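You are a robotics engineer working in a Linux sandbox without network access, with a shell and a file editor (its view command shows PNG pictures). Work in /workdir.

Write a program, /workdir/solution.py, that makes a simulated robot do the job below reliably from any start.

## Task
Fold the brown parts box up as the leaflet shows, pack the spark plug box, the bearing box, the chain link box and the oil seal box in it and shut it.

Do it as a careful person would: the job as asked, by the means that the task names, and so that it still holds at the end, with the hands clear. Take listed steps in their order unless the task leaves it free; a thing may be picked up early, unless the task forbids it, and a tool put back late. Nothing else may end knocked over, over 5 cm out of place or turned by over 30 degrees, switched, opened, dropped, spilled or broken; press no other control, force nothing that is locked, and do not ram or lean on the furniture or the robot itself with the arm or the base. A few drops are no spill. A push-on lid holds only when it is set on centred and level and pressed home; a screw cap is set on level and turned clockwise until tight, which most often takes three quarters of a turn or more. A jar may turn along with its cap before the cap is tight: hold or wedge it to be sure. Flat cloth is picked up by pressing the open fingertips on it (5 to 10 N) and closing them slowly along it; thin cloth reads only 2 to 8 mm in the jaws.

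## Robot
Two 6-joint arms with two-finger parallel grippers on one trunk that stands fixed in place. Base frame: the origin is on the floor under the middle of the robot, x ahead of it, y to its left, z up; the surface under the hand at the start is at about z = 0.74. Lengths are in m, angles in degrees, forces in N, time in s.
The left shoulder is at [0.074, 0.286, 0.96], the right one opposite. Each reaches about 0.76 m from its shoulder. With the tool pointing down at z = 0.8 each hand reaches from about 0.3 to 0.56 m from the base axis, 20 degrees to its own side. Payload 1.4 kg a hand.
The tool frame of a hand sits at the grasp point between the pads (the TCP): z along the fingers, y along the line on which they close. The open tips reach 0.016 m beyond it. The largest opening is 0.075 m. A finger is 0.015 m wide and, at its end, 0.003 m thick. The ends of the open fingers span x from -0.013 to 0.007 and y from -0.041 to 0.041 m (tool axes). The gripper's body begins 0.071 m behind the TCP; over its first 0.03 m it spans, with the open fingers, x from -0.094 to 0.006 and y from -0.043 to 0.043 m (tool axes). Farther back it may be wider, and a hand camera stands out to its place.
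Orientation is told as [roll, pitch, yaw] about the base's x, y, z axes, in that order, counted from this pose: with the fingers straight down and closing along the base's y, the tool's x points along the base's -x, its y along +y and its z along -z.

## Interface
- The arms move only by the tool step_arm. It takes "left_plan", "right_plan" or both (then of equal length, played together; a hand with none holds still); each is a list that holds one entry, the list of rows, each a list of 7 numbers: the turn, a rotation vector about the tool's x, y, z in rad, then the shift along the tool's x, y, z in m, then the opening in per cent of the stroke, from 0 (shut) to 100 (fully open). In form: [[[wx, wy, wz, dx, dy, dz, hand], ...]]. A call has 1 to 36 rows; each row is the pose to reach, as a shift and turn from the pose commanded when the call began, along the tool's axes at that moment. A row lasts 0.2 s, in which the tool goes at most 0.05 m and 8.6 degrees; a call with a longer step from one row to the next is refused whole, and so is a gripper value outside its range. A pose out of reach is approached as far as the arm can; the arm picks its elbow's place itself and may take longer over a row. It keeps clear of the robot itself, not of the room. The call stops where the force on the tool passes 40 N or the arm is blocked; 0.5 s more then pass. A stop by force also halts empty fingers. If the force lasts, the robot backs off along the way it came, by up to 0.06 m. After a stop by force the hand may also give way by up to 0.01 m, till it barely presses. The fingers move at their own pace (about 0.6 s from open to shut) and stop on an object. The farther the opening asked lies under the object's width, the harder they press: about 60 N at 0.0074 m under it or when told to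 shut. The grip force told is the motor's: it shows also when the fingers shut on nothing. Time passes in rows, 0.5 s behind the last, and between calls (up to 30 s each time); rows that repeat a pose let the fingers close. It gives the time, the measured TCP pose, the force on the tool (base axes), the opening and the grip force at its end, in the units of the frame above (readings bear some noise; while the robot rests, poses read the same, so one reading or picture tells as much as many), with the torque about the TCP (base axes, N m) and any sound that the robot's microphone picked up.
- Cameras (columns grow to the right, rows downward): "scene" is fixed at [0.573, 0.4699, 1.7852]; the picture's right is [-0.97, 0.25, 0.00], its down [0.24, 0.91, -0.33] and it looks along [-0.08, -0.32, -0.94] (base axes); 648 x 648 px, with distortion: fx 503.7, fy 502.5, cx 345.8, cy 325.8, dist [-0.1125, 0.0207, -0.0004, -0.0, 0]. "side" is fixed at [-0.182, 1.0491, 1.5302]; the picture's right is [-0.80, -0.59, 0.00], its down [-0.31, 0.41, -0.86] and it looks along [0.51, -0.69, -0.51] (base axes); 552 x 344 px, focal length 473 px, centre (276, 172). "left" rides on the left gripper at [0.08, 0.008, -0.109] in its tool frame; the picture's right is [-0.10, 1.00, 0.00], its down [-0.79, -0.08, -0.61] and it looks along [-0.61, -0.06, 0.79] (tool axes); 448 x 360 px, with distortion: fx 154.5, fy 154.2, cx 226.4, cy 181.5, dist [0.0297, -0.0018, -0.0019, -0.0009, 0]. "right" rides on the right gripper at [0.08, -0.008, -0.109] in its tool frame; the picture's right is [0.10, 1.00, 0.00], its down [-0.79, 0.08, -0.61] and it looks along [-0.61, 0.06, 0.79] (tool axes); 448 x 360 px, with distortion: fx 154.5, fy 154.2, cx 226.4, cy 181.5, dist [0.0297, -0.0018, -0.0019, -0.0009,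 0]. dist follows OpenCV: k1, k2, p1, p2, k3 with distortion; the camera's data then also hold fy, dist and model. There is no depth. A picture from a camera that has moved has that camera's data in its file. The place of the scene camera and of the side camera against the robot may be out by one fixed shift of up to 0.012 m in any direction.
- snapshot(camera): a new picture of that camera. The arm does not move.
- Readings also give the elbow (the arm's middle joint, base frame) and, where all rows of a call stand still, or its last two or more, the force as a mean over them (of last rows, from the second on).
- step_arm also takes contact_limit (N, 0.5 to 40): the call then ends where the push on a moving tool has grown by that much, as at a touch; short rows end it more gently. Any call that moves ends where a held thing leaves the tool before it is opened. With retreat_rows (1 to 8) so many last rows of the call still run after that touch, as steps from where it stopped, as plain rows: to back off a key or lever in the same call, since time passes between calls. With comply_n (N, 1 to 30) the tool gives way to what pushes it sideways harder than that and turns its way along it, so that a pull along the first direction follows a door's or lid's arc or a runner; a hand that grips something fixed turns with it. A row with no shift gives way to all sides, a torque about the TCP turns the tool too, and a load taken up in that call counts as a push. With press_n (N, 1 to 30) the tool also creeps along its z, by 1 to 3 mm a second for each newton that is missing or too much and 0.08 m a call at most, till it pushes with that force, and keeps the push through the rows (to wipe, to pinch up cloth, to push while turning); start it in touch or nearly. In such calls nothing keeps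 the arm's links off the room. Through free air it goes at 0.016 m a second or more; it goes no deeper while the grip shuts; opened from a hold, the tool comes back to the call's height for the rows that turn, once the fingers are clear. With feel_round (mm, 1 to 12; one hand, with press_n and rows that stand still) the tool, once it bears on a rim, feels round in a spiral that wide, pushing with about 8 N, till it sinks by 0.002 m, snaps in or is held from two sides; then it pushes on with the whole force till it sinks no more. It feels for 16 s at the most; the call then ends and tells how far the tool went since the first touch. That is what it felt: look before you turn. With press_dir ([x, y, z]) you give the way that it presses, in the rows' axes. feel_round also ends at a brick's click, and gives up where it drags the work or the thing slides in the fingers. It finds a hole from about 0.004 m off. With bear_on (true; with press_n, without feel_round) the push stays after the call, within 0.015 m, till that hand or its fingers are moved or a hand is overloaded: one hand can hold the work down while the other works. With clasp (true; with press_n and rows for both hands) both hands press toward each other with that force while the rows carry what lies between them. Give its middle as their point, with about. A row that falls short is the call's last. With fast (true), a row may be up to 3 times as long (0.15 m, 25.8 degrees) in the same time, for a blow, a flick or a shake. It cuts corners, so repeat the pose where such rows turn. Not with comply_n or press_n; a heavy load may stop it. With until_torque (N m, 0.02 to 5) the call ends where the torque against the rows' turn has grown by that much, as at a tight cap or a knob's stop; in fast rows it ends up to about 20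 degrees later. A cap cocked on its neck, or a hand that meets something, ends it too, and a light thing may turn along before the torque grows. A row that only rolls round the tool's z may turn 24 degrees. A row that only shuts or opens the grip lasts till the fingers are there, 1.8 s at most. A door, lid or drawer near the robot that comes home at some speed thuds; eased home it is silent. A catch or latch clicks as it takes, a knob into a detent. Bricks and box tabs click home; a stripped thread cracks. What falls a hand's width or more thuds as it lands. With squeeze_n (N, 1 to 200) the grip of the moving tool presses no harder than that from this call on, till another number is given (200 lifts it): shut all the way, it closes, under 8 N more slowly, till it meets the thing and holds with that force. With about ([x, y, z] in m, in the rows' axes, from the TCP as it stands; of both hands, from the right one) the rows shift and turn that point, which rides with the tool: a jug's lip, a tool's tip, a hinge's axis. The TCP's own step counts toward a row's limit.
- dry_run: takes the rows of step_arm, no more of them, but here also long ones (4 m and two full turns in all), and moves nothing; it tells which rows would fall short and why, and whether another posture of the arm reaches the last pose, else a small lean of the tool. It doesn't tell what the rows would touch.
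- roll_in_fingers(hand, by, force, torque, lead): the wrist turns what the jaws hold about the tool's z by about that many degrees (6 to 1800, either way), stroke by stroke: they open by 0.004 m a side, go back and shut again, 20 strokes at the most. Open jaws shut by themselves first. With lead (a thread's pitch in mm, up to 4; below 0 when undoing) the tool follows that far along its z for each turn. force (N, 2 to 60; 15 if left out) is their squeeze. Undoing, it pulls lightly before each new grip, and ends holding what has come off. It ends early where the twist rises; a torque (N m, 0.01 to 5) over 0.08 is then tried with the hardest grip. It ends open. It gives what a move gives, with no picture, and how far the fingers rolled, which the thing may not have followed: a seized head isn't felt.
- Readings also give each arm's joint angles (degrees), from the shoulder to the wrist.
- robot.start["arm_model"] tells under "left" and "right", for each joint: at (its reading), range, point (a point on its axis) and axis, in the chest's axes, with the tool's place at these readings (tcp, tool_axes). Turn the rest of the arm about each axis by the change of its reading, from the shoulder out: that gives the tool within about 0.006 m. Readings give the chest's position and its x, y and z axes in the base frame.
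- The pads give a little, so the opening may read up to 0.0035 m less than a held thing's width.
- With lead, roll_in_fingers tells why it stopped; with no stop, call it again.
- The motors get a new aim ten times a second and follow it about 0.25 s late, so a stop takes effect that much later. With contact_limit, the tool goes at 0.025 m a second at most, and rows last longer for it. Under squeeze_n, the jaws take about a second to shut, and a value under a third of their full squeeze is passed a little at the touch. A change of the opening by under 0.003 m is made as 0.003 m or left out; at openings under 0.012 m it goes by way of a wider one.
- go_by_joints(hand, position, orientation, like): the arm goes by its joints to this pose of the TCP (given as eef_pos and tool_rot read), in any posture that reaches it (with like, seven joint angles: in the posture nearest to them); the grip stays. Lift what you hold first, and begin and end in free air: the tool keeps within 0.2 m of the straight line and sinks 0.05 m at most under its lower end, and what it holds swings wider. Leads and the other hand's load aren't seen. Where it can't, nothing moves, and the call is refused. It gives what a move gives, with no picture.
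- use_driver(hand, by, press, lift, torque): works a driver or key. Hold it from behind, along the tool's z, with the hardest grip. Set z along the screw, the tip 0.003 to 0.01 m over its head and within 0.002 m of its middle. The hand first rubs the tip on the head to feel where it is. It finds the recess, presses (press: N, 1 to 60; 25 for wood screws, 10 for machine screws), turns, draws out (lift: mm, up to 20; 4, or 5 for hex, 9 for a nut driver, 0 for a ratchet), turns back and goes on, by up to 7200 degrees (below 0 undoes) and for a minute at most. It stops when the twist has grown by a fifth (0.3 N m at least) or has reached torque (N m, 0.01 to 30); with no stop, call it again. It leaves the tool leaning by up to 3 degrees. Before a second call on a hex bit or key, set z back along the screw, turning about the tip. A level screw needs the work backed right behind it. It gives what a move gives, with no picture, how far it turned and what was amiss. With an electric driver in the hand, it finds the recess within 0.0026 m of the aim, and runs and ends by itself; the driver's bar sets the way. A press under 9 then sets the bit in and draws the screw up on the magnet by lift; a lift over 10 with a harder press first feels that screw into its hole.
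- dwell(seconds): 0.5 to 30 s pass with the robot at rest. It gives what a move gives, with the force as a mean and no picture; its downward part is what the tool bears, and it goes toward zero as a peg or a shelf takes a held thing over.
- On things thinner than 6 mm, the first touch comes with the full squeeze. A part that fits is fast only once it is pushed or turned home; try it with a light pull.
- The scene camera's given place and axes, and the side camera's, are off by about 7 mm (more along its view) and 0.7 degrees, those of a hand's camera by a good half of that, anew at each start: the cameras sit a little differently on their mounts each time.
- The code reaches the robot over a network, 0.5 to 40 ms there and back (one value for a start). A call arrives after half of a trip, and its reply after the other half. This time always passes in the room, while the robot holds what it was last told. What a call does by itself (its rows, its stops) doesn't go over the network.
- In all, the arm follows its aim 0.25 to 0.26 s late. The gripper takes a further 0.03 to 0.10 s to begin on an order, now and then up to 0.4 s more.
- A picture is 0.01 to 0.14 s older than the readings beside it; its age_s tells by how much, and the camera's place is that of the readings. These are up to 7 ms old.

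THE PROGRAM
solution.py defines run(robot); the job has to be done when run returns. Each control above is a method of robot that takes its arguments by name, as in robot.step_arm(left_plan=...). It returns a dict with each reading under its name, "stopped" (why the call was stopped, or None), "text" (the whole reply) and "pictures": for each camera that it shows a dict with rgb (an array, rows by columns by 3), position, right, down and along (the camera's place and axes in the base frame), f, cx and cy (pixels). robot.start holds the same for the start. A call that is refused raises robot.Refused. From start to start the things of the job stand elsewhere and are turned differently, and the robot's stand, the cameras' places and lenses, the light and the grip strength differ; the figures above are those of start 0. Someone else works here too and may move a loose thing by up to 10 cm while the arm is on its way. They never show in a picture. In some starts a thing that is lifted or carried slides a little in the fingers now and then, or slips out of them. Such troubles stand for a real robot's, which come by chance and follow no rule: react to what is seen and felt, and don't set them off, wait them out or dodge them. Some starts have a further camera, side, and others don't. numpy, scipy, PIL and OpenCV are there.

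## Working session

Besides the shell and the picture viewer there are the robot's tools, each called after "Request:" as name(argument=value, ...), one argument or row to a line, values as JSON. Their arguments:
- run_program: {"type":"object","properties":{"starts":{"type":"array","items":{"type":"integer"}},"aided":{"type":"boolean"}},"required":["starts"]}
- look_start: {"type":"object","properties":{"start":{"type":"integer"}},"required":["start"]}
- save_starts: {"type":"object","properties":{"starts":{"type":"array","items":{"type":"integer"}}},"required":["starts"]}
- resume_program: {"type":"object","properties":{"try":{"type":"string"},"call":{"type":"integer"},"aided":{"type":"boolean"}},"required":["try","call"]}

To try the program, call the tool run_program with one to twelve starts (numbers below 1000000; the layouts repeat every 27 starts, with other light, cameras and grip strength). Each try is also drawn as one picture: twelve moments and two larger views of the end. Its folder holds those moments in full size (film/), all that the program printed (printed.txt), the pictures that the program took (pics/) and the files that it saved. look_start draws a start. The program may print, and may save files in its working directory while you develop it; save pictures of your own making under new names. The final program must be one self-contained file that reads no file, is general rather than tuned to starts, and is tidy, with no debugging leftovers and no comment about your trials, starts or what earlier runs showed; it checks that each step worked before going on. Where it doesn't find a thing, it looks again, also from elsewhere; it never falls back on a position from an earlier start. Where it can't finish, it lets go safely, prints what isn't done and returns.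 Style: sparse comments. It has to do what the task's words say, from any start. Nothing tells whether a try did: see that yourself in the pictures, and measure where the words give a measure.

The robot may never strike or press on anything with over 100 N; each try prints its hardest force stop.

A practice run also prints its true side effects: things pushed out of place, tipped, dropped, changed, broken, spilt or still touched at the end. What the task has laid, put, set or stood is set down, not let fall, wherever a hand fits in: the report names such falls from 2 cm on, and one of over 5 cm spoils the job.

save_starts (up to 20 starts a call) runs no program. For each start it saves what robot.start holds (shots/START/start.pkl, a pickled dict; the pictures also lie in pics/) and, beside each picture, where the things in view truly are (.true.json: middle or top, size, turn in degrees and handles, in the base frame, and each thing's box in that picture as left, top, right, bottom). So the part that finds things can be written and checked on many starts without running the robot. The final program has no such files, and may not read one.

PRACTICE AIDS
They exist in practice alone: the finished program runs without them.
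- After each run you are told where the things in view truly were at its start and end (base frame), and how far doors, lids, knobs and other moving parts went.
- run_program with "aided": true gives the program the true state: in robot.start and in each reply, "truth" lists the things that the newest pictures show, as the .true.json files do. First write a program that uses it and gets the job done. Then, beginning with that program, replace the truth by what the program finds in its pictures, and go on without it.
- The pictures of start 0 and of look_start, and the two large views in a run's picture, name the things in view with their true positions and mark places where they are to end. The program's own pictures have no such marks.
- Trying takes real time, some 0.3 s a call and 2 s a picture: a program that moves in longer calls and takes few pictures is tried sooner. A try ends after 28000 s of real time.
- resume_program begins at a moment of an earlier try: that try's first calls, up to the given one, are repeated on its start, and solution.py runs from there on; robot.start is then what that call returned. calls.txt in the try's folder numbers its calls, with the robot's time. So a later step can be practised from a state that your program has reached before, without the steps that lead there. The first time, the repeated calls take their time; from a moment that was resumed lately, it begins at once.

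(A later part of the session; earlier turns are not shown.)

Request:
run_program(
  starts=[124,125,126,127,128,129,130,131,132,133,134,135],
)

```text
start 124: the program ran to its end; ended at 803 s after 469 calls; force stops 0; side effects: none; picture: runs/100_start124/film.png
truly, at the start (base frame, m): brown parts box middle [0.454, 0.242, 0.741], turned -172.0 degrees; spark plug box middle [0.535, -0.229, 0.76], turned -66.0 degrees; brown parts box inside top [0.454, 0.24, 0.743], turned -172.0 degrees; bearing box middle [0.569, -0.307, 0.758], turned -66.0 degrees; chain link box middle [0.641, -0.183, 0.758], turned -66.0 degrees; oil seal box middle [0.675, -0.26, 0.757], turned -66.0 degrees; brown parts box right back ear middle [0.346, 0.13, 0.741], turned to 0.0 degrees (shut 90.0, open 0.0); brown parts box right lid wing middle [0.37, 0.036, 0.741], turned to 0.0 degrees (shut 90.0, open 0.0); brown parts box right side middle [0.333, 0.225, 0.741], turned to 0.0 degrees (shut 90.0, open 0.0); brown parts box back wall middle [0.467, 0.146, 0.741], turned to -0.0 degrees (shut 90.0, open 0.0); brown parts box lid middle [0.48, 0.054, 0.741], turned to 0.0 degrees (shut 90.0, open 0.0); brown parts box lid flap middle [0.492, -0.032, 0.741], turned to 0.0 degrees (shut 90.0, open 0.0); brown parts box right front ear middle [0.32, 0.322, 0.741], turned to -0.0 degrees (shut 90.0, open 0.0); brown parts box front wall middle [0.441, 0.338, 0.741], turned to -0.0 degrees (shut 90.0, open 0.0); brown parts box left back ear middle [0.588, 0.163, 0.741], turned to 0.0 degrees (shut 90.0, open 0.0); brown parts box left lid wing middle [0.59, 0.066, 0.741], turned to 0.0 degrees (shut 90.0, open 0.0)
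truly, at the end (base frame, m): brown parts box middle [0.377, 0.005, 0.741], turned -87.0 degrees; brown parts box inside top [0.379, 0.005, 0.743], turned -87.0 degrees; chain link box middle [0.417, -0.01, 0.752], turned 2.0 degrees; oil seal box middle [0.363, -0.05, 0.751], turned 0.0 degrees; brown parts box left side middle [0.372, 0.101, 0.767], turned to 90.3 degrees (shut 90.0, open 0.0); brown parts box left lid wing middle [0.377, 0.095, 0.77], turned to 94.6 degrees (shut 90.0, open 0.0); brown parts box left front ear middle [0.305, 0.068, 0.767], turned to 89.6 degrees (shut 90.0, open 0.0); brown parts box right front ear middle [0.313, -0.066, 0.766], turned to 89.6 degrees (shut 90.0, open 0.0); brown parts box right side middle [0.383, -0.091, 0.767], turned to 91.5 degrees (shut 90.0, open 0.0); brown parts box right lid wing middle [0.387, -0.085, 0.77], turned to 94.5 degrees (shut 90.0, open 0.0); brown parts box left back ear middle [0.442, 0.076, 0.767], turned to 89.5 degrees (shut 90.0, open 0.0); brown parts box wall top middle [0.309, 0.001, 0.793], turned to 85.4 degrees (shut 90.0, open 0.0); brown parts box front wall middle [0.306, 0.001, 0.767], turned to 89.5 degrees (shut 90.0, open 0.0); brown parts box inner wall middle [0.313, 0.001, 0.768], turned to 93.8 degrees (shut 90.0, open 0.0); brown parts box lid flap middle [0.317, 0.001, 0.765], turned to 84.6 degrees (shut 90.0, open 0.0); brown parts box lid middle [0.384, 0.005, 0.789], turned to 95.1 degrees (shut 90.0, open 0.0)
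truly, parts that move: brown parts box right back ear turns from 90 (shut) to 0 (open) degrees: 0 at the start, -77.3 to 157.1 on the way, 89.5 at the end; brown parts box right lid wing turns from 90 (shut) to 0 (open) degrees: 0 at the start, -0.2 to 172 on the way, 94.5 at the end; brown parts box right side turns from 90 (shut) to 0 (open) degrees: 0 at the start, 0 to 160.7 on the way, 91.5 at the end; brown parts box back wall turns from 90 (shut) to 0 (open) degrees: -0 at the start, -1.2 to 90.5 on the way, 87.7 at the end; brown parts box lid turns from 90 (shut) to 0 (open) degrees: 0 at the start, -2.8 to 95.1 on the way, 95.1 at the end; brown parts box lid flap turns from 90 (shut) to 0 (open) degrees: 0 at the start, 0 to 134.2 on the way, 84.6 at the end; brown parts box right front ear turns from 90 (shut) to 0 (open) degrees: -0 at the start, -77.3 to 158.7 on the way, 89.6 at the end; brown parts box front wall turns from 90 (shut) to 0 (open) degrees: -0 at the start, -0 to 90.6 on the way, 89.5 at the end

start 125: the program ran to its end; ended at 788 s after 466 calls; force stops 0; side effects: none; picture: runs/100_start125/film.png
truly, at the start (base frame, m): brown parts box middle [0.405, 0.166, 0.741], turned -83.0 degrees; spark plug box middle [0.407, -0.184, 0.76], turned -62.0 degrees; brown parts box inside top [0.407, 0.166, 0.743], turned -83.0 degrees; bearing box middle [0.447, -0.259, 0.758], turned -62.0 degrees; chain link box middle [0.509, -0.129, 0.758], turned -62.0 degrees; oil seal box middle [0.549, -0.204, 0.757], turned -62.0 degrees; order board middle [0.479, -0.196, 0.744], turned -62.0 degrees; brown parts box right front ear middle [0.324, 0.033, 0.741], turned to -0.0 degrees (shut 90.0, open 0.0);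 brown parts box inner wall middle [0.252, 0.146, 0.741], turned to -0.0 degrees (shut 90.0, open 0.0); brown parts box wall top middle [0.28, 0.15, 0.741], turned to -0.0 degrees (shut 90.0, open 0.0); brown parts box front wall middle [0.309, 0.154, 0.741], turned to -0.0 degrees (shut 90.0, open 0.0); brown parts box right side middle [0.421, 0.045, 0.741], turned to 0.0 degrees (shut 90.0, open 0.0); brown parts box left front ear middle [0.293, 0.275, 0.741], turned to -0.0 degrees (shut 90.0, open 0.0); brown parts box right back ear middle [0.517, 0.058, 0.741], turned to 0.0 degrees (shut 90.0, open 0.0); brown parts box left side middle [0.389, 0.287, 0.741], turned to 0.0 degrees (shut 90.0, open 0.0); brown parts box back wall middle [0.502, 0.179, 0.741], turned to -0.0 degrees (shut 90.0, open 0.0)
truly, at the end (base frame, m): brown parts box middle [0.358, 0.043, 0.741], turned -84.0 degrees; spark plug box middle [0.327, 0.073, 0.754], turned 5.0 degrees; brown parts box inside top [0.36, 0.044, 0.743], turned -84.0 degrees; bearing box middle [0.376, 0.095, 0.752], turned 96.0 degrees; chain link box middle [0.401, 0.033, 0.752], turned 4.0 degrees; oil seal box middle [0.345, -0.009, 0.751], turned 5.0 degrees; brown parts box left side middle [0.348, 0.139, 0.767], turned to 90.2 degrees (shut 90.0, open 0.0); brown parts box left lid wing middle [0.354, 0.134, 0.77], turned to 94.6 degrees (shut 90.0, open 0.0); brown parts box left front ear middle [0.283, 0.103, 0.767], turned to 89.6 degrees (shut 90.0, open 0.0); brown parts box left back ear middle [0.419, 0.118, 0.767], turned to 89.5 degrees (shut 90.0, open 0.0); order board middle [0.479, -0.196, 0.744], turned -62.0 degrees; brown parts box wall top middle [0.29, 0.036, 0.793], turned to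 88.5 degrees (shut 90.0, open 0.0); brown parts box front wall middle [0.287, 0.036, 0.767], turned to 89.4 degrees (shut 90.0, open 0.0); brown parts box inner wall middle [0.294, 0.037, 0.768], turned to 90.7 degrees (shut 90.0, open 0.0); brown parts box lid middle [0.365, 0.044, 0.789], turned to 95.1 degrees (shut 90.0, open 0.0); brown parts box lid flap middle [0.298, 0.037, 0.765], turned to 84.6 degrees (shut 90.0, open 0.0)
truly, parts that move: brown parts box right front ear turns from 90 (shut) to 0 (open) degrees: -0 at the start, -75.9 to 155.9 on the way, 89.6 at the end; brown parts box inner wall turns from 90 (shut) to 0 (open) degrees: -0 at the start, -0 to 109.5 on the way, 90.7 at the end; brown parts box wall top turns from 90 (shut) to 0 (open) degrees: -0 at the start, -0 to 98.2 on the way, 88.5 at the end; brown parts box front wall turns from 90 (shut) to 0 (open) degrees: -0 at the start, -0 to 90.6 on the way, 89.4 at the end; brown parts box right side turns from 90 (shut) to 0 (open) degrees: 0 at the start, 0 to 160.3 on the way, 91.5 at the end; brown parts box left front ear turns from 90 (shut) to 0 (open) degrees: -0 at the start, -78.9 to 156 on the way, 89.6 at the end; brown parts box right back ear turns from 90 (shut) to 0 (open) degrees: 0 at the start, -75.9 to 156.5 on the way, 89.5 at the end; brown parts box left side turns from 90 (shut) to 0 (open) degrees: 0 at the start, 0 to 161.5 on the way, 90.2 at the end
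pack the oil seal box: the oil seal box isn't in the fingers

start 126: the program ran to its end; ended at 816 s after 510 calls; force stops 0; side effects: none; picture: runs/100_start126/film.png
truly, at the start (base frame, m): brown parts box middle [0.52, 0.133, 0.741], turned 4.0 degrees; spark plug box middle [0.479, -0.33, 0.76], turned -18.0 degrees; brown parts box inside top [0.52, 0.135, 0.743], turned 4.0 degrees; bearing box middle [0.56, -0.356, 0.758], turned -18.0 degrees; chain link box middle [0.514, -0.22, 0.758], turned -18.0 degrees; oil seal box middle [0.595, -0.246, 0.757], turned -18.0 degrees; brown parts box left side middle [0.398, 0.124, 0.741], turned to 0.0 degrees (shut 90.0, open 0.0); brown parts box left front ear middle [0.406, 0.027, 0.741], turned to -0.0 degrees (shut 90.0, open 0.0); brown parts box left back ear middle [0.391, 0.221, 0.741], turned to 0.0 degrees (shut 90.0, open 0.0); brown parts box front wall middle [0.528, 0.036, 0.741], turned to -0.0 degrees (shut 90.0, open 0.0); brown parts box wall top middle [0.53, 0.008, 0.741], turned to -0.0 degrees (shut 90.0, open 0.0); brown parts box inner wall middle [0.532, -0.021, 0.741], turned to -0.0 degrees (shut 90.0, open 0.0); brown parts box back wall middle [0.513, 0.23, 0.741], turned to -0.0 degrees (shut 90.0, open 0.0); brown parts box left lid wing middle [0.395, 0.317, 0.741], turned to 0.0 degrees (shut 90.0, open 0.0); brown parts box lid middle [0.506, 0.322, 0.741], turned to 0.0 degrees (shut 90.0, open 0.0); brown parts box right side middle [0.642, 0.143, 0.741], turned to 0.0 degrees (shut 90.0, open 0.0)
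truly, at the end (base frame, m): brown parts box middle [0.38, 0.011, 0.741], turned -87.0 degrees; spark plug box middle [0.35, 0.04, 0.754], turned 3.0 degrees; brown parts box inside top [0.382, 0.012, 0.743], turned -87.0 degrees; bearing box middle [0.4, 0.059, 0.752], turned 93.0 degrees; chain link box middle [0.422, 0.003, 0.752], turned 3.0 degrees; oil seal box middle [0.367, -0.041, 0.751], turned 3.0 degrees; brown parts box left side middle [0.375, 0.108, 0.767], turned to 90.0 degrees (shut 90.0, open 0.0); brown parts box left lid wing middle [0.38, 0.102, 0.77], turned to 93.7 degrees (shut 90.0, open 0.0); brown parts box left front ear middle [0.308, 0.075, 0.767], turned to 89.6 degrees (shut 90.0, open 0.0); brown parts box right front ear middle [0.316, -0.059, 0.766], turned to 89.6 degrees (shut 90.0, open 0.0); brown parts box right side middle [0.386, -0.084, 0.767], turned to 91.5 degrees (shut 90.0, open 0.0); brown parts box right lid wing middle [0.39, -0.079, 0.77], turned to 94.3 degrees (shut 90.0, open 0.0); order board middle [0.539, -0.289, 0.744], turned -18.0 degrees; brown parts box wall top middle [0.312, 0.008, 0.793], turned to 87.3 degrees (shut 90.0, open 0.0); brown parts box left back ear middle [0.445, 0.083, 0.767], turned to 89.5 degrees (shut 90.0, open 0.0); brown parts box front wall middle [0.309, 0.007, 0.767], turned to 89.4 degrees (shut 90.0, open 0.0)
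truly, parts that move: brown parts box left side turns from 90 (shut) to 0 (open) degrees: 0 at the start, 0 to 160.9 on the way, 90 at the end; brown parts box left front ear turns from 90 (shut) to 0 (open) degrees: -0 at the start, -77.8 to 156.2 on the way, 89.6 at the end; brown parts box left back ear turns from 90 (shut) to 0 (open) degrees: 0 at the start, -77.8 to 157.5 on the way, 89.5 at the end; brown parts box front wall turns from 90 (shut) to 0 (open) degrees: -0 at the start, -0 to 90.6 on the way, 89.4 at the end; brown parts box wall top turns from 90 (shut) to 0 (open) degrees: -0 at the start, -0 to 97.9 on the way, 87.3 at the end; brown parts box inner wall turns from 90 (shut) to 0 (open) degrees: -0 at the start, -0 to 109.9 on the way, 91.9 at the end; brown parts box back wall turns from 90 (shut) to 0 (open) degrees: -0 at the start, -1.1 to 90.5 on the way, 87.7 at the end; brown parts box left lid wing turns from 90 (shut) to 0 (open) degrees: 0 at the start, 0 to 172 on the way, 93.7 at the end

start 127: the program ran to its end; ended at 747 s after 447 calls; force stops 0; side effects: none; picture: runs/100_start127/film.png
truly, at the start (base frame, m): brown parts box middle [0.424, 0.046, 0.741], turned -104.0 degrees; spark plug box middle [0.445, -0.265, 0.76], turned -101.0 degrees; brown parts box inside top [0.426, 0.045, 0.743], turned -104.0 degrees; bearing box middle [0.43, -0.349, 0.758], turned -101.0 degrees; chain link box middle [0.559, -0.286, 0.758], turned -101.0 degrees; oil seal box middle [0.544, -0.37, 0.757], turned -101.0 degrees; brown parts box right front ear middle [0.3, -0.049, 0.741], turned to -0.0 degrees (shut 90.0, open 0.0); brown parts box inner wall middle [0.274, 0.083, 0.741], turned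 to -0.0 degrees (shut 90.0, open 0.0); brown parts box wall top middle [0.302, 0.076, 0.741], turned to -0.0 degrees (shut 90.0, open 0.0); brown parts box front wall middle [0.33, 0.069, 0.741], turned to -0.0 degrees (shut 90.0, open 0.0); brown parts box right side middle [0.395, -0.073, 0.741], turned to 0.0 degrees (shut 90.0, open 0.0); brown parts box left front ear middle [0.359, 0.188, 0.741], turned to -0.0 degrees (shut 90.0, open 0.0); brown parts box left side middle [0.454, 0.164, 0.741], turned to 0.0 degrees (shut 90.0, open 0.0); brown parts box right back ear middle [0.489, -0.096, 0.741], turned to 0.0 degrees (shut 90.0, open 0.0); brown parts box back wall middle [0.519, 0.022, 0.741], turned to -0.0 degrees (shut 90.0, open 0.0); brown parts box left back ear middle [0.548, 0.141, 0.741], turned to 0.0 degrees (shut 90.0, open 0.0)
truly, at the end (base frame, m): brown parts box middle [0.341, 0.034, 0.741], turned -85.0 degrees; spark plug box middle [0.308, 0.067, 0.754], turned 7.0 degrees; brown parts box inside top [0.343, 0.034, 0.743], turned -85.0 degrees; bearing box middle [0.352, 0.087, 0.752], turned -84.0 degrees; chain link box middle [0.378, 0.026, 0.752], turned 5.0 degrees; oil seal box middle [0.328, -0.018, 0.751], turned 5.0 degrees; brown parts box left side middle [0.332, 0.13, 0.767], turned to 89.7 degrees (shut 90.0, open 0.0); brown parts box left lid wing middle [0.337, 0.125, 0.77], turned to 94.1 degrees (shut 90.0, open 0.0); brown parts box left front ear middle [0.267, 0.095, 0.767], turned to 89.6 degrees (shut 90.0, open 0.0); brown parts box left back ear middle [0.403, 0.108, 0.767], turned to 89.5 degrees (shut 90.0, open 0.0); order board middle [0.494, -0.32, 0.744], turned -101.0 degrees; brown parts box wall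 top middle [0.273, 0.028, 0.793], turned to 88.8 degrees (shut 90.0, open 0.0); brown parts box lid middle [0.348, 0.035, 0.789], turned to 94.8 degrees (shut 90.0, open 0.0); brown parts box right side middle [0.35, -0.061, 0.767], turned to 91.5 degrees (shut 90.0, open 0.0); brown parts box inner wall middle [0.277, 0.028, 0.768], turned to 90.4 degrees (shut 90.0, open 0.0); brown parts box front wall middle [0.269, 0.027, 0.767], turned to 89.4 degrees (shut 90.0, open 0.0)
truly, parts that move: brown parts box right front ear turns from 90 (shut) to 0 (open) degrees: -0 at the start, -78.9 to 152.1 on the way, 89.6 at the end; brown parts box inner wall turns from 90 (shut) to 0 (open) degrees: -0 at the start, -0 to 110 on the way, 90.4 at the end; brown parts box wall top turns from 90 (shut) to 0 (open) degrees: -0 at the start, -0 to 98 on the way, 88.8 at the end; brown parts box front wall turns from 90 (shut) to 0 (open) degrees: -0 at the start, -0 to 90.6 on the way, 89.4 at the end; brown parts box right side turns from 90 (shut) to 0 (open) degrees: 0 at the start, 0 to 161.4 on the way, 91.5 at the end; brown parts box left front ear turns from 90 (shut) to 0 (open) degrees: -0 at the start, -78.2 to 158.4 on the way, 89.6 at the end; brown parts box left side turns from 90 (shut) to 0 (open) degrees: 0 at the start, 0 to 161 on the way, 89.7 at the end; brown parts box right back ear turns from 90 (shut) to 0 (open) degrees: 0 at the start, -78.9 to 156.2 on the way, 90 at the end

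start 128: the program ran to its end; ended at 872 s after 521 calls; force stops 0; side effects: none; picture: runs/100_start128/film.png
truly, at the start (base frame, m): brown parts box middle [0.475, 0.203, 0.741], turned -5.0 degrees; spark plug box middle [0.504, -0.107, 0.76], turned 160.0 degrees; brown parts box inside top [0.475, 0.205, 0.743], turned -5.0 degrees; bearing box middle [0.424, -0.078, 0.758], turned 160.0 degrees; chain link box middle [0.465, -0.216, 0.758], turned 160.0 degrees; oil seal box middle [0.385, -0.187, 0.757], turned 160.0 degrees; brown parts box left front ear middle [0.345, 0.116, 0.741], turned to -0.0 degrees (shut 90.0, open 0.0); brown parts box left side middle [0.353, 0.213, 0.741], turned to 0.0 degrees (shut 90.0, open 0.0); brown parts box wall top middle [0.464, 0.077, 0.741], turned to -0.0 degrees (shut 90.0, open 0.0); brown parts box front wall middle [0.467, 0.106, 0.741], turned to -0.0 degrees (shut 90.0, open 0.0); brown parts box inner wall middle [0.462, 0.049, 0.741], turned to -0.0 degrees (shut 90.0, open 0.0); brown parts box left back ear middle [0.361, 0.31, 0.741], turned to 0.0 degrees (shut 90.0, open 0.0); brown parts box back wall middle [0.483, 0.3, 0.741], turned to -0.0 degrees (shut 90.0, open 0.0); brown parts box right front ear middle [0.588, 0.096, 0.741], turned to -0.0 degrees (shut 90.0, open 0.0); order board middle [0.442, -0.146, 0.744], turned 160.0 degrees; brown parts box right side middle [0.597, 0.193, 0.741], turned to 0.0 degrees (shut 90.0, open 0.0)
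truly, at the end (base frame, m): brown parts box middle [0.352, 0.11, 0.741], turned -87.0 degrees; spark plug box middle [0.319, 0.142, 0.754], turned -177.0 degrees; brown parts box inside top [0.353, 0.11, 0.743], turned -87.0 degrees; bearing box middle [0.372, 0.164, 0.752], turned -177.0 degrees; chain link box middle [0.393, 0.099, 0.752], turned -175.0 degrees; oil seal box middle [0.334, 0.056, 0.751], turned -178.0 degrees; brown parts box left side middle [0.346, 0.207, 0.767], turned to 90.2 degrees (shut 90.0, open 0.0); brown parts box left front ear middle [0.279, 0.173, 0.767], turned to 89.6 degrees (shut 90.0, open 0.0); brown parts box left lid wing middle [0.351, 0.201, 0.77], turned to 94.8 degrees (shut 90.0, open 0.0); brown parts box wall top middle [0.283, 0.106, 0.793], turned to 88.4 degrees (shut 90.0, open 0.0); brown parts box left back ear middle [0.416, 0.182, 0.767], turned to 89.5 degrees (shut 90.0, open 0.0); brown parts box front wall middle [0.28, 0.106, 0.767], turned to 89.4 degrees (shut 90.0, open 0.0); brown parts box inner wall middle [0.287, 0.107, 0.768], turned to 90.8 degrees (shut 90.0, open 0.0); brown parts box lid flap middle [0.291, 0.107, 0.765], turned to 84.6 degrees (shut 90.0, open 0.0); brown parts box lid middle [0.359, 0.111, 0.789], turned to 95.1 degrees (shut 90.0, open 0.0); brown parts box back wall middle [0.424, 0.115, 0.767], turned to 87.7 degrees (shut 90.0, open 0.0)
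truly, parts that move: brown parts box left front ear turns from 90 (shut) to 0 (open) degrees: -0 at the start, -78.9 to 155.7 on the way, 89.6 at the end; brown parts box left side turns from 90 (shut) to 0 (open) degrees: 0 at the start, 0 to 161.2 on the way, 90.2 at the end; brown parts box wall top turns from 90 (shut) to 0 (open) degrees: -0 at the start, -0 to 97.8 on the way, 88.4 at the end; brown parts box front wall turns from 90 (shut) to 0 (open) degrees: -0 at the start, -0 to 90.6 on the way, 89.4 at the end; brown parts box inner wall turns from 90 (shut) to 0 (open) degrees: -0 at the start, -0 to 109.3 on the way, 90.8 at the end; brown parts box left back ear turns from 90 (shut) to 0 (open) degrees: 0 at the start, -78.9 to 158.8 on the way, 89.5 at the end; brown parts box back wall turns from 90 (shut) to 0 (open) degrees: -0 at the start, -1.1 to 90.5 on the way, 87.7 at the end; brown parts box right front ear turns from 90 (shut) to 0 (open) degrees: -0 at the start, -76.3 to 158.4 on the way, 89.6 at the end

start 129: the program ran to its end; ended at 943 s after 561 calls; force stops 0; side effects: none; picture: runs/100_start129/film.png
truly, at the start (base frame, m): brown parts box middle [0.449, 0.241, 0.741], turned 2.0 degrees; spark plug box middle [0.333, -0.181, 0.76], turned -17.0 degrees; brown parts box inside top [0.449, 0.243, 0.743], turned 2.0 degrees; bearing box middle [0.414, -0.206, 0.758], turned -17.0 degrees; chain link box middle [0.367, -0.07, 0.758], turned -17.0 degrees; oil seal box middle [0.449, -0.096, 0.757], turned -17.0 degrees; brown parts box left front ear middle [0.33, 0.14, 0.741], turned to -0.0 degrees (shut 90.0, open 0.0); brown parts box left side middle [0.327, 0.237, 0.741], turned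 to 0.0 degrees (shut 90.0, open 0.0); brown parts box wall top middle [0.453, 0.115, 0.741], turned to -0.0 degrees (shut 90.0, open 0.0); brown parts box front wall middle [0.452, 0.144, 0.741], turned to -0.0 degrees (shut 90.0, open 0.0); brown parts box inner wall middle [0.454, 0.087, 0.741], turned to -0.0 degrees (shut 90.0, open 0.0); brown parts box left back ear middle [0.324, 0.334, 0.741], turned to 0.0 degrees (shut 90.0, open 0.0); order board middle [0.393, -0.139, 0.744], turned -17.0 degrees; brown parts box back wall middle [0.445, 0.339, 0.741], turned to -0.0 degrees (shut 90.0, open 0.0); brown parts box right front ear middle [0.574, 0.148, 0.741], turned to -0.0 degrees (shut 90.0, open 0.0); brown parts box right side middle [0.571, 0.245, 0.741], turned to 0.0 degrees (shut 90.0, open 0.0)
truly, at the end (base frame, m): brown parts box middle [0.369, 0.122, 0.741], turned -85.0 degrees; brown parts box inside top [0.371, 0.122, 0.743], turned -85.0 degrees; chain link box middle [0.411, 0.114, 0.752], turned 5.0 degrees; oil seal box middle [0.353, 0.068, 0.751], turned 4.0 degrees; brown parts box left front ear middle [0.295, 0.183, 0.767], turned to 89.6 degrees (shut 90.0, open 0.0); brown parts box left side middle [0.36, 0.218, 0.767], turned to 90.3 degrees (shut 90.0, open 0.0); brown parts box left lid wing middle [0.366, 0.213, 0.77], turned to 93.8 degrees (shut 90.0, open 0.0); brown parts box wall top middle [0.301, 0.116, 0.793], turned to 87.7 degrees (shut 90.0, open 0.0); brown parts box front wall middle [0.298, 0.116, 0.767], turned to 89.4 degrees (shut 90.0, open 0.0); brown parts box inner wall middle [0.305, 0.116, 0.768], turned to 91.5 degrees (shut 90.0, open 0.0); brown parts box lid flap middle [0.309, 0.117, 0.765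], turned to 84.6 degrees (shut 90.0, open 0.0); brown parts box left back ear middle [0.431, 0.196, 0.767], turned to 89.5 degrees (shut 90.0, open 0.0); brown parts box lid middle [0.376, 0.123, 0.789], turned to 95.1 degrees (shut 90.0, open 0.0); order board middle [0.393, -0.139, 0.744], turned -17.0 degrees; brown parts box back wall middle [0.442, 0.129, 0.767], turned to 87.7 degrees (shut 90.0, open 0.0); brown parts box right front ear middle [0.307, 0.05, 0.766], turned to 89.6 degrees (shut 90.0, open 0.0)
truly, parts that move: brown parts box left front ear turns from 90 (shut) to 0 (open) degrees: -0 at the start, -78.9 to 157 on the way, 89.6 at the end; brown parts box left side turns from 90 (shut) to 0 (open) degrees: 0 at the start, 0 to 161.3 on the way, 90.3 at the end; brown parts box wall top turns from 90 (shut) to 0 (open) degrees: -0 at the start, -0 to 98.1 on the way, 87.7 at the end; brown parts box front wall turns from 90 (shut) to 0 (open) degrees: -0 at the start, -0.1 to 90.6 on the way, 89.4 at the end; brown parts box inner wall turns from 90 (shut) to 0 (open) degrees: -0 at the start, -0 to 109.5 on the way, 91.5 at the end; brown parts box left back ear turns from 90 (shut) to 0 (open) degrees: 0 at the start, -78.9 to 159.5 on the way, 89.5 at the end; brown parts box back wall turns from 90 (shut) to 0 (open) degrees: -0 at the start, -1.1 to 90.5 on the way, 87.7 at the end; brown parts box right front ear turns from 90 (shut) to 0 (open) degrees: -0 at the start, -74 to 161.4 on the way, 89.6 at the end

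start 130: the program ran to its end; ended at 824 s after 476 calls; force stops 0; side effects: none; picture: runs/100_start130/film.png
truly, at the start (base frame, m): brown parts box middle [0.407, 0.189, 0.741], turned -120.0 degrees; spark plug box middle [0.459, -0.219, 0.76], turned 32.0 degrees; brown parts box inside top [0.408, 0.188, 0.743], turned -120.0 degrees; bearing box middle [0.531, -0.174, 0.758], turned 32.0 degrees; chain link box middle [0.398, -0.12, 0.758], turned 32.0 degrees; oil seal box middle [0.47, -0.076, 0.757], turned 32.0 degrees; brown parts box right front ear middle [0.262, 0.131, 0.741], turned to -0.0 degrees (shut 90.0, open 0.0); brown parts box right side middle [0.346, 0.082, 0.741], turned to 0.0 degrees (shut 90.0, open 0.0); brown parts box front wall middle [0.322, 0.237, 0.741], turned to -0.0 degrees (shut 90.0, open 0.0); brown parts box wall top middle [0.297, 0.251, 0.741], turned to -0.0 degrees (shut 90.0, open 0.0); brown parts box right back ear middle [0.43, 0.035, 0.741], turned to 0.0 degrees (shut 90.0, open 0.0); brown parts box inner wall middle [0.273, 0.265, 0.741], turned to -0.0 degrees (shut 90.0, open 0.0); order board middle [0.467, -0.146, 0.744], turned 32.0 degrees; brown parts box back wall middle [0.491, 0.14, 0.741], turned to -0.0 degrees (shut 90.0, open 0.0); brown parts box left front ear middle [0.383, 0.343, 0.741], turned to -0.0 degrees (shut 90.0, open 0.0); brown parts box left side middle [0.468, 0.295, 0.741], turned to 0.0 degrees (shut 90.0, open 0.0)
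truly, at the end (base frame, m): brown parts box middle [0.359, 0.112, 0.741], turned -91.0 degrees; brown parts box inside top [0.361, 0.112, 0.743], turned -91.0 degrees; bearing box middle [0.383, 0.158, 0.752], turned 89.0 degrees; oil seal box middle [0.34, 0.062, 0.751], turned 178.0 degrees; brown parts box left front ear middle [0.292, 0.18, 0.767], turned to 89.6 degrees (shut 90.0, open 0.0); brown parts box left side middle [0.36, 0.208, 0.767], turned to 89.6 degrees (shut 90.0, open 0.0); brown parts box left lid wing middle [0.365, 0.202, 0.771], turned to 94.2 degrees (shut 90.0, open 0.0); brown parts box wall top middle [0.291, 0.113, 0.793], turned to 86.6 degrees (shut 90.0, open 0.0); brown parts box front wall middle [0.287, 0.113, 0.767], turned to 89.4 degrees (shut 90.0, open 0.0); brown parts box inner wall middle [0.294, 0.112, 0.768], turned to 92.5 degrees (shut 90.0, open 0.0); brown parts box lid flap middle [0.299, 0.112, 0.767], turned to 85.7 degrees (shut 90.0, open 0.0); brown parts box lid middle [0.366, 0.112, 0.791], turned to 94.0 degrees (shut 90.0, open 0.0); brown parts box left back ear middle [0.428, 0.179, 0.767], turned to 89.4 degrees (shut 90.0, open 0.0); brown parts box back wall middle [0.432, 0.111, 0.767], turned to 87.7 degrees (shut 90.0, open 0.0); brown parts box right front ear middle [0.29, 0.046, 0.766], turned to 89.6 degrees (shut 90.0, open 0.0); order board middle [0.467, -0.146, 0.744], turned 32.0 degrees
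truly, parts that move: brown parts box right front ear turns from 90 (shut) to 0 (open) degrees: -0 at the start, -77.1 to 158.6 on the way, 89.6 at the end; brown parts box right side turns from 90 (shut) to 0 (open) degrees: 0 at the start, 0 to 160.6 on the way, 91.5 at the end; brown parts box front wall turns from 90 (shut) to 0 (open) degrees: -0 at the start, -0 to 90.6 on the way, 89.4 at the end; brown parts box wall top turns from 90 (shut) to 0 (open) degrees: -0 at the start, -0 to 97.9 on the way, 86.6 at the end; brown parts box right back ear turns from 90 (shut) to 0 (open) degrees: 0 at the start, -77 to 159.2 on the way, 89.5 at the end; brown parts box inner wall turns from 90 (shut) to 0 (open) degrees: -0 at the start, -0 to 110.1 on the way, 92.5 at the end; brown parts box back wall turns from 90 (shut) to 0 (open) degrees: -0 at the start, -3.9 to 90.5 on the way, 87.7 at the end; brown parts box left front ear turns from 90 (shut) to 0 (open) degrees: -0 at the start, -77.9 to 156 on the way, 89.6 at the end

start 131: the program ran to its end; ended at 935 s after 521 calls; force stops 0; side effects: none; picture: runs/100_start131/film.png
truly, at the start (base frame, m): brown parts box middle [0.458, 0.084, 0.741], turned -102.0 degrees; spark plug box middle [0.504, -0.324, 0.76], turned 45.0 degrees; brown parts box inside top [0.46, 0.084, 0.743], turned -102.0 degrees; bearing box middle [0.564, -0.264, 0.758], turned 45.0 degrees; chain link box middle [0.422, -0.242, 0.758], turned 45.0 degrees; oil seal box middle [0.482, -0.182, 0.757], turned 45.0 degrees; brown parts box right front ear middle [0.338, -0.015, 0.741], turned to -0.0 degrees (shut 90.0, open 0.0); brown parts box inner wall middle [0.307, 0.116, 0.741], turned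 to -0.0 degrees (shut 90.0, open 0.0); brown parts box wall top middle [0.335, 0.11, 0.741], turned to -0.0 degrees (shut 90.0, open 0.0); brown parts box front wall middle [0.363, 0.104, 0.741], turned to -0.0 degrees (shut 90.0, open 0.0); brown parts box right side middle [0.434, -0.035, 0.741], turned to 0.0 degrees (shut 90.0, open 0.0); order board middle [0.495, -0.251, 0.744], turned 45.0 degrees; brown parts box left front ear middle [0.388, 0.224, 0.741], turned to -0.0 degrees (shut 90.0, open 0.0); brown parts box right back ear middle [0.528, -0.055, 0.741], turned to 0.0 degrees (shut 90.0, open 0.0); brown parts box left side middle [0.483, 0.204, 0.741], turned to 0.0 degrees (shut 90.0, open 0.0); brown parts box back wall middle [0.554, 0.064, 0.741], turned to -0.0 degrees (shut 90.0, open 0.0)
truly, at the end (base frame, m): brown parts box middle [0.34, 0.013, 0.741], turned -74.0 degrees; spark plug box middle [0.303, 0.031, 0.754], turned -163.0 degrees; brown parts box inside top [0.342, 0.014, 0.743], turned -74.0 degrees; bearing box middle [0.347, 0.062, 0.752], turned -162.0 degrees; chain link box middle [0.383, 0.009, 0.752], turned -164.0 degrees; oil seal box middle [0.338, -0.043, 0.751], turned -164.0 degrees; brown parts box left side middle [0.313, 0.106, 0.767], turned to 89.7 degrees (shut 90.0, open 0.0); brown parts box left lid wing middle [0.319, 0.101, 0.77], turned to 94.6 degrees (shut 90.0, open 0.0); brown parts box right front ear middle [0.293, -0.07, 0.766], turned to 89.6 degrees (shut 90.0, open 0.0); order board middle [0.496, -0.252, 0.744], turned 44.0 degrees; brown parts box left front ear middle [0.256, 0.058, 0.767], turned to 89.6 degrees (shut 90.0, open 0.0); brown parts box right side middle [0.367, -0.079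, 0.767], turned to 91.5 degrees (shut 90.0, open 0.0); brown parts box right lid wing middle [0.37, -0.072, 0.77], turned to 95.2 degrees (shut 90.0, open 0.0); brown parts box left back ear middle [0.387, 0.098, 0.767], turned to 89.5 degrees (shut 90.0, open 0.0); brown parts box wall top middle [0.274, -0.006, 0.793], turned to 85.6 degrees (shut 90.0, open 0.0); brown parts box front wall middle [0.271, -0.007, 0.767], turned to 89.5 degrees (shut 90.0, open 0.0)
truly, parts that move: brown parts box right front ear turns from 90 (shut) to 0 (open) degrees: -0 at the start, -77.9 to 158 on the way, 89.6 at the end; brown parts box inner wall turns from 90 (shut) to 0 (open) degrees: -0 at the start, -0 to 108.7 on the way, 93.6 at the end; brown parts box wall top turns from 90 (shut) to 0 (open) degrees: -0 at the start, -0 to 97.7 on the way, 85.6 at the end; brown parts box front wall turns from 90 (shut) to 0 (open) degrees: -0 at the start, -0 to 90.6 on the way, 89.5 at the end; brown parts box right side turns from 90 (shut) to 0 (open) degrees: 0 at the start, 0 to 160.9 on the way, 91.5 at the end; brown parts box left front ear turns from 90 (shut) to 0 (open) degrees: -0 at the start, -78.5 to 156.3 on the way, 89.6 at the end; brown parts box right back ear turns from 90 (shut) to 0 (open) degrees: 0 at the start, -77.8 to 156.7 on the way, 89.5 at the end; brown parts box left side turns from 90 (shut) to 0 (open) degrees: 0 at the start, 0 to 161.1 on the way, 89.7 at the end

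start 132: the program ran to its end; ended at 916 s after 521 calls; force stops 0; side effects: none; picture: runs/100_start132/film.png
truly, at the start (base frame, m): brown parts box middle [0.42, 0.266, 0.741], turned -108.0 degrees; spark plug box middle [0.521, -0.109, 0.76], turned 148.0 degrees; brown parts box inside top [0.422, 0.265, 0.743], turned -108.0 degrees; bearing box middle [0.449, -0.064, 0.758], turned 148.0 degrees; chain link box middle [0.46, -0.208, 0.758], turned 148.0 degrees; oil seal box middle [0.388, -0.163, 0.757], turned 148.0 degrees; brown parts box right front ear middle [0.289, 0.18, 0.741], turned to -0.0 degrees (shut 90.0, open 0.0); order board middle [0.452, -0.135, 0.744], turned 148.0 degrees; brown parts box right side middle [0.382, 0.15, 0.741], turned to 0.0 degrees (shut 90.0, open 0.0); brown parts box front wall middle [0.328, 0.296, 0.741], turned to -0.0 degrees (shut 90.0, open 0.0); brown parts box wall top middle [0.3, 0.305, 0.741], turned to -0.0 degrees (shut 90.0, open 0.0); brown parts box inner wall middle [0.273, 0.314, 0.741], turned to -0.0 degrees (shut 90.0, open 0.0); brown parts box right back ear middle [0.474, 0.12, 0.741], turned to 0.0 degrees (shut 90.0, open 0.0); brown parts box back wall middle [0.513, 0.235, 0.741], turned to -0.0 degrees (shut 90.0, open 0.0); brown parts box right lid wing middle [0.568, 0.1, 0.741], turned to 0.0 degrees (shut 90.0, open 0.0); brown parts box left front ear middle [0.366, 0.412, 0.741], turned to -0.0 degrees (shut 90.0, open 0.0)
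truly, at the end (base frame, m): brown parts box middle [0.367, 0.128, 0.741], turned -92.0 degrees; spark plug box middle [0.338, 0.163, 0.754], turned 177.0 degrees; brown parts box inside top [0.368, 0.128, 0.743], turned -92.0 degrees; bearing box middle [0.389, 0.175, 0.752], turned 179.0 degrees; chain link box middle [0.407, 0.113, 0.752], turned 176.0 degrees; oil seal box middle [0.346, 0.08, 0.751], turned 177.0 degrees; brown parts box left front ear middle [0.301, 0.198, 0.767], turned to 89.6 degrees (shut 90.0, open 0.0); brown parts box left side middle [0.37, 0.225, 0.767], turned to 90.3 degrees (shut 90.0, open 0.0); brown parts box left lid wing middle [0.375, 0.219, 0.771], turned to 94.1 degrees (shut 90.0, open 0.0); brown parts box wall top middle [0.298, 0.131, 0.793], turned to 86.5 degrees (shut 90.0, open 0.0); brown parts box front wall middle [0.295, 0.131, 0.767], turned to 89.4 degrees (shut 90.0, open 0.0); brown parts box inner wall middle [0.302, 0.131, 0.768], turned to 92.7 degrees (shut 90.0, open 0.0); brown parts box lid flap middle [0.307, 0.131, 0.767], turned to 85.6 degrees (shut 90.0, open 0.0); brown parts box lid middle [0.374, 0.128, 0.79], turned to 94.2 degrees (shut 90.0, open 0.0); brown parts box left back ear middle [0.438, 0.194, 0.767], turned to 89.5 degrees (shut 90.0, open 0.0); brown parts box right front ear middle [0.296, 0.065, 0.766], turned to 89.6 degrees (shut 90.0, open 0.0)
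truly, parts that move: brown parts box right front ear turns from 90 (shut) to 0 (open) degrees: -0 at the start, -76.7 to 158.5 on the way, 89.6 at the end; brown parts box right side turns from 90 (shut) to 0 (open) degrees: 0 at the start, 0 to 160.5 on the way, 91.5 at the end; brown parts box front wall turns from 90 (shut) to 0 (open) degrees: -0 at the start, -0 to 90.6 on the way, 89.4 at the end; brown parts box wall top turns from 90 (shut) to 0 (open) degrees: -0 at the start, -0 to 98 on the way, 86.5 at the end; brown parts box inner wall turns from 90 (shut) to 0 (open) degrees: -0 at the start, -0 to 108.9 on the way, 92.7 at the end; brown parts box right back ear turns from 90 (shut) to 0 (open) degrees: 0 at the start, -76.6 to 161.4 on the way, 89.5 at the end; brown parts box back wall turns from 90 (shut) to 0 (open) degrees: -0 at the start, -1.1 to 90.5 on the way, 87.7 at the end; brown parts box right lid wing turns from 90 (shut) to 0 (open) degrees: 0 at the start, -0.3 to 172 on the way, 95 at the end

start 133: the program ran to its end; ended at 777 s after 467 calls; force stops 0; side effects: none; picture: runs/100_start133/film.png
truly, at the start (base frame, m): brown parts box middle [0.439, 0.12, 0.741], turned -65.0 degrees; spark plug box middle [0.32, -0.149, 0.76], turned -72.0 degrees; brown parts box inside top [0.44, 0.121, 0.743], turned -65.0 degrees; bearing box middle [0.347, -0.23, 0.758], turned -72.0 degrees; chain link box middle [0.43, -0.113, 0.758], turned -72.0 degrees; oil seal box middle [0.457, -0.193, 0.757], turned -72.0 degrees; brown parts box wall top middle [0.324, 0.066, 0.741], turned to -0.0 degrees (shut 90.0, open 0.0); brown parts box front wall middle [0.351, 0.079, 0.741], turned to -0.0 degrees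 (shut 90.0, open 0.0); brown parts box inner wall middle [0.299, 0.054, 0.741], turned to -0.0 degrees (shut 90.0, open 0.0); brown parts box left front ear middle [0.299, 0.189, 0.741], turned to -0.0 degrees (shut 90.0, open 0.0); brown parts box right front ear middle [0.402, -0.032, 0.741], turned to -0.0 degrees (shut 90.0, open 0.0); order board middle [0.389, -0.174, 0.744], turned -72.0 degrees; brown parts box left side middle [0.387, 0.231, 0.741], turned to 0.0 degrees (shut 90.0, open 0.0); brown parts box right side middle [0.49, 0.009, 0.741], turned to 0.0 degrees (shut 90.0, open 0.0); brown parts box back wall middle [0.527, 0.161, 0.741], turned to -0.0 degrees (shut 90.0, open 0.0); brown parts box left back ear middle [0.475, 0.271, 0.741], turned to 0.0 degrees (shut 90.0, open 0.0)
truly, at the end (base frame, m): brown parts box middle [0.327, 0.04, 0.741], turned -74.0 degrees; spark plug box middle [0.291, 0.059, 0.754], turned 15.0 degrees; brown parts box inside top [0.328, 0.04, 0.743], turned -74.0 degrees; chain link box middle [0.368, 0.037, 0.752], turned 15.0 degrees; oil seal box middle [0.325, -0.017, 0.751], turned 14.0 degrees; brown parts box left side middle [0.3, 0.132, 0.767], turned to 89.7 degrees (shut 90.0, open 0.0); brown parts box left lid wing middle [0.306, 0.128, 0.77], turned to 93.8 degrees (shut 90.0, open 0.0); order board middle [0.389, -0.174, 0.744], turned -72.0 degrees; brown parts box left front ear middle [0.242, 0.085, 0.767], turned to 89.6 degrees (shut 90.0, open 0.0); brown parts box left back ear middle [0.373, 0.124, 0.767], turned to 89.5 degrees (shut 90.0, open 0.0); brown parts box right front ear middle [0.28, -0.043, 0.766], turned to 89.6 degrees (shut 90.0, open 0.0); brown parts box right side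 middle [0.354, -0.052, 0.767], turned to 91.5 degrees (shut 90.0, open 0.0); brown parts box right lid wing middle [0.357, -0.046, 0.77], turned to 94.3 degrees (shut 90.0, open 0.0); brown parts box lid middle [0.334, 0.042, 0.789], turned to 95.0 degrees (shut 90.0, open 0.0); brown parts box wall top middle [0.261, 0.02, 0.793], turned to 88.4 degrees (shut 90.0, open 0.0); brown parts box inner wall middle [0.265, 0.021, 0.768], turned to 90.8 degrees (shut 90.0, open 0.0)
truly, parts that move: brown parts box wall top turns from 90 (shut) to 0 (open) degrees: -0 at the start, -0 to 97.7 on the way, 88.4 at the end; brown parts box front wall turns from 90 (shut) to 0 (open) degrees: -0 at the start, -0 to 90.6 on the way, 89.4 at the end; brown parts box inner wall turns from 90 (shut) to 0 (open) degrees: -0 at the start, -0 to 108.6 on the way, 90.8 at the end; brown parts box left front ear turns from 90 (shut) to 0 (open) degrees: -0 at the start, -78.9 to 157.6 on the way, 89.6 at the end; brown parts box right front ear turns from 90 (shut) to 0 (open) degrees: -0 at the start, -74.5 to 158.7 on the way, 89.6 at the end; brown parts box left side turns from 90 (shut) to 0 (open) degrees: 0 at the start, 0 to 161.2 on the way, 89.7 at the end; brown parts box right side turns from 90 (shut) to 0 (open) degrees: 0 at the start, 0 to 159.9 on the way, 91.5 at the end; brown parts box back wall turns from 90 (shut) to 0 (open) degrees: -0 at the start, -1.2 to 90.5 on the way, 87.7 at the end

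start 134: the program ran to its end; ended at 920 s after 493 calls; force stops 0; side effects: none; picture: runs/100_start134/film.png
truly, at the start (base frame, m): brown parts box middle [0.444, 0.197, 0.741], turned -102.0 degrees; spark plug box middle [0.507, -0.187, 0.76], turned 25.0 degrees; brown parts box inside top [0.446, 0.197, 0.743], turned -102.0 degrees; bearing box middle [0.584, -0.151, 0.758], turned 25.0 degrees; chain link box middle [0.459, -0.081, 0.758], turned 25.0 degrees; oil seal box middle [0.536, -0.046, 0.757], turned 25.0 degrees; brown parts box front wall middle [0.349, 0.218, 0.741], turned to -0.0 degrees (shut 90.0, open 0.0); brown parts box wall top middle [0.321, 0.224, 0.741], turned to -0.0 degrees (shut 90.0, open 0.0); brown parts box right front ear middle [0.323, 0.099, 0.741], turned to -0.0 degrees (shut 90.0, open 0.0); brown parts box inner wall middle [0.293, 0.23, 0.741], turned to -0.0 degrees (shut 90.0, open 0.0); brown parts box right side middle [0.418, 0.078, 0.741], turned to 0.0 degrees (shut 90.0, open 0.0); brown parts box left front ear middle [0.375, 0.337, 0.741], turned to -0.0 degrees (shut 90.0, open 0.0); brown parts box back wall middle [0.539, 0.177, 0.741], turned to -0.0 degrees (shut 90.0, open 0.0); brown parts box left side middle [0.47, 0.317, 0.741], turned to 0.0 degrees (shut 90.0, open 0.0); brown parts box right back ear middle [0.513, 0.058, 0.741], turned to 0.0 degrees (shut 90.0, open 0.0); order board middle [0.524, -0.115, 0.744], turned 25.0 degrees
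truly, at the end (base frame, m): brown parts box middle [0.358, 0.126, 0.741], turned -86.0 degrees; spark plug box middle [0.327, 0.153, 0.754], turned -177.0 degrees; brown parts box inside top [0.36, 0.126, 0.743], turned -86.0 degrees; bearing box middle [0.375, 0.176, 0.752], turned 95.0 degrees; chain link box middle [0.4, 0.114, 0.752], turned -178.0 degrees; oil seal box middle [0.343, 0.078, 0.751], turned 2.0 degrees; brown parts box left front ear middle [0.285, 0.189, 0.767], turned to 89.6 degrees (shut 90.0, open 0.0); brown parts box left side middle [0.352, 0.223, 0.767], turned to 89.6 degrees (shut 90.0, open 0.0); brown parts box left lid wing middle [0.357, 0.217, 0.771], turned to 94.4 degrees (shut 90.0, open 0.0); brown parts box wall top middle [0.29, 0.122, 0.793], turned to 82.6 degrees (shut 90.0, open 0.0); brown parts box front wall middle [0.286, 0.122, 0.767], turned to 89.5 degrees (shut 90.0, open 0.0); brown parts box inner wall middle [0.293, 0.122, 0.768], turned to 96.5 degrees (shut 90.0, open 0.0); brown parts box lid flap middle [0.298, 0.122, 0.766], turned to 85.3 degrees (shut 90.0, open 0.0); brown parts box left back ear middle [0.422, 0.199, 0.767], turned to 89.5 degrees (shut 90.0, open 0.0); brown parts box lid middle [0.365, 0.127, 0.79], turned to 94.5 degrees (shut 90.0, open 0.0); brown parts box back wall middle [0.43, 0.131, 0.767], turned to 87.7 degrees (shut 90.0, open 0.0)
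truly, parts that move: brown parts box front wall turns from 90 (shut) to 0 (open) degrees: -0 at the start, -0 to 90.5 on the way, 89.5 at the end; brown parts box wall top turns from 90 (shut) to 0 (open) degrees: -0 at the start, -0 to 97.8 on the way, 82.6 at the end; brown parts box right front ear turns from 90 (shut) to 0 (open) degrees: -0 at the start, -76.6 to 158.4 on the way, 89.6 at the end; brown parts box inner wall turns from 90 (shut) to 0 (open) degrees: -0 at the start, -0 to 108.7 on the way, 96.5 at the end; brown parts box right side turns from 90 (shut) to 0 (open) degrees: 0 at the start, 0 to 160.5 on the way, 91.5 at the end; brown parts box left front ear turns from 90 (shut) to 0 (open) degrees: -0 at the start, -77.9 to 156.8 on the way, 89.6 at the end; brown parts box back wall turns from 90 (shut) to 0 (open) degrees: -0 at the start, -1.1 to 90.5 on the way, 87.7 at the end; brown parts box left side turns from 90 (shut) to 0 (open) degrees: 0 at the start, 0 to 160.9 on the way, 89.6 at the end

start 135: the program ran to its end; ended at 796 s after 467 calls; force stops 0; side effects: none; picture: runs/100_start135/film.png
truly, at the start (base frame, m): brown parts box middle [0.434, 0.036, 0.741], turned -108.0 degrees; spark plug box middle [0.468, -0.347, 0.76], turned 53.0 degrees; brown parts box inside top [0.436, 0.035, 0.743], turned -108.0 degrees; bearing box middle [0.519, -0.279, 0.758], turned 53.0 degrees; chain link box middle [0.375, -0.277, 0.758], turned 53.0 degrees; oil seal box middle [0.426, -0.209, 0.757], turned 53.0 degrees; brown parts box inner wall middle [0.287, 0.083, 0.741], turned to -0.0 degrees (shut 90.0, open 0.0); brown parts box wall top middle [0.314, 0.074, 0.741], turned to -0.0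 degrees (shut 90.0, open 0.0); brown parts box front wall middle [0.341, 0.065, 0.741], turned to -0.0 degrees (shut 90.0, open 0.0); brown parts box right front ear middle [0.304, -0.051, 0.741], turned to -0.0 degrees (shut 90.0, open 0.0); order board middle [0.449, -0.276, 0.744], turned 53.0 degrees; brown parts box right side middle [0.397, -0.08, 0.741], turned to 0.0 degrees (shut 90.0, open 0.0); brown parts box left front ear middle [0.378, 0.182, 0.741], turned to -0.0 degrees (shut 90.0, open 0.0); brown parts box left side middle [0.471, 0.152, 0.741], turned to 0.0 degrees (shut 90.0, open 0.0); brown parts box back wall middle [0.527, 0.006, 0.741], turned to -0.0 degrees (shut 90.0, open 0.0); brown parts box right back ear middle [0.489, -0.11, 0.741], turned to 0.0 degrees (shut 90.0, open 0.0)
truly, at the end (base frame, m): brown parts box middle [0.37, 0.009, 0.741], turned -83.0 degrees; spark plug box middle [0.336, 0.032, 0.754], turned -173.0 degrees; brown parts box inside top [0.371, 0.009, 0.743], turned -83.0 degrees; bearing box middle [0.387, 0.055, 0.752], turned -173.0 degrees; oil seal box middle [0.36, -0.047, 0.751], turned -174.0 degrees; order board middle [0.449, -0.276, 0.744], turned 53.0 degrees; brown parts box left side middle [0.359, 0.105, 0.767], turned to 89.7 degrees (shut 90.0, open 0.0); brown parts box left lid wing middle [0.364, 0.099, 0.77], turned to 95.0 degrees (shut 90.0, open 0.0); brown parts box right front ear middle [0.309, -0.065, 0.766], turned to 89.6 degrees (shut 90.0, open 0.0); brown parts box left front ear middle [0.294, 0.068, 0.767], turned to 89.6 degrees (shut 90.0, open 0.0); brown parts box right side middle [0.381, -0.086, 0.767], turned to 91.5 degrees (shut 90.0, open 0.0); brown parts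 box right lid wing middle [0.385, -0.08, 0.77], turned to 94.8 degrees (shut 90.0, open 0.0); brown parts box left back ear middle [0.43, 0.084, 0.767], turned to 89.5 degrees (shut 90.0, open 0.0); brown parts box wall top middle [0.302, 0.001, 0.793], turned to 86.2 degrees (shut 90.0, open 0.0); brown parts box front wall middle [0.298, 0.001, 0.767], turned to 89.5 degrees (shut 90.0, open 0.0); brown parts box inner wall middle [0.305, 0.002, 0.768], turned to 92.9 degrees (shut 90.0, open 0.0)
truly, parts that move: brown parts box inner wall turns from 90 (shut) to 0 (open) degrees: -0 at the start, -0 to 108.7 on the way, 92.9 at the end; brown parts box wall top turns from 90 (shut) to 0 (open) degrees: -0 at the start, -0 to 97.8 on the way, 86.2 at the end; brown parts box front wall turns from 90 (shut) to 0 (open) degrees: -0 at the start, -0 to 90.6 on the way, 89.5 at the end; brown parts box right front ear turns from 90 (shut) to 0 (open) degrees: -0 at the start, -78.8 to 159.4 on the way, 89.6 at the end; brown parts box right side turns from 90 (shut) to 0 (open) degrees: 0 at the start, 0 to 161.2 on the way, 91.5 at the end; brown parts box left front ear turns from 90 (shut) to 0 (open) degrees: -0 at the start, -77.6 to 157 on the way, 89.6 at the end; brown parts box left side turns from 90 (shut) to 0 (open) degrees: 0 at the start, 0 to 160.8 on the way, 89.7 at the end; brown parts box back wall turns from 90 (shut) to 0 (open) degrees: -0 at the start, -1.1 to 90.5 on the way, 87.7 at the end
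```

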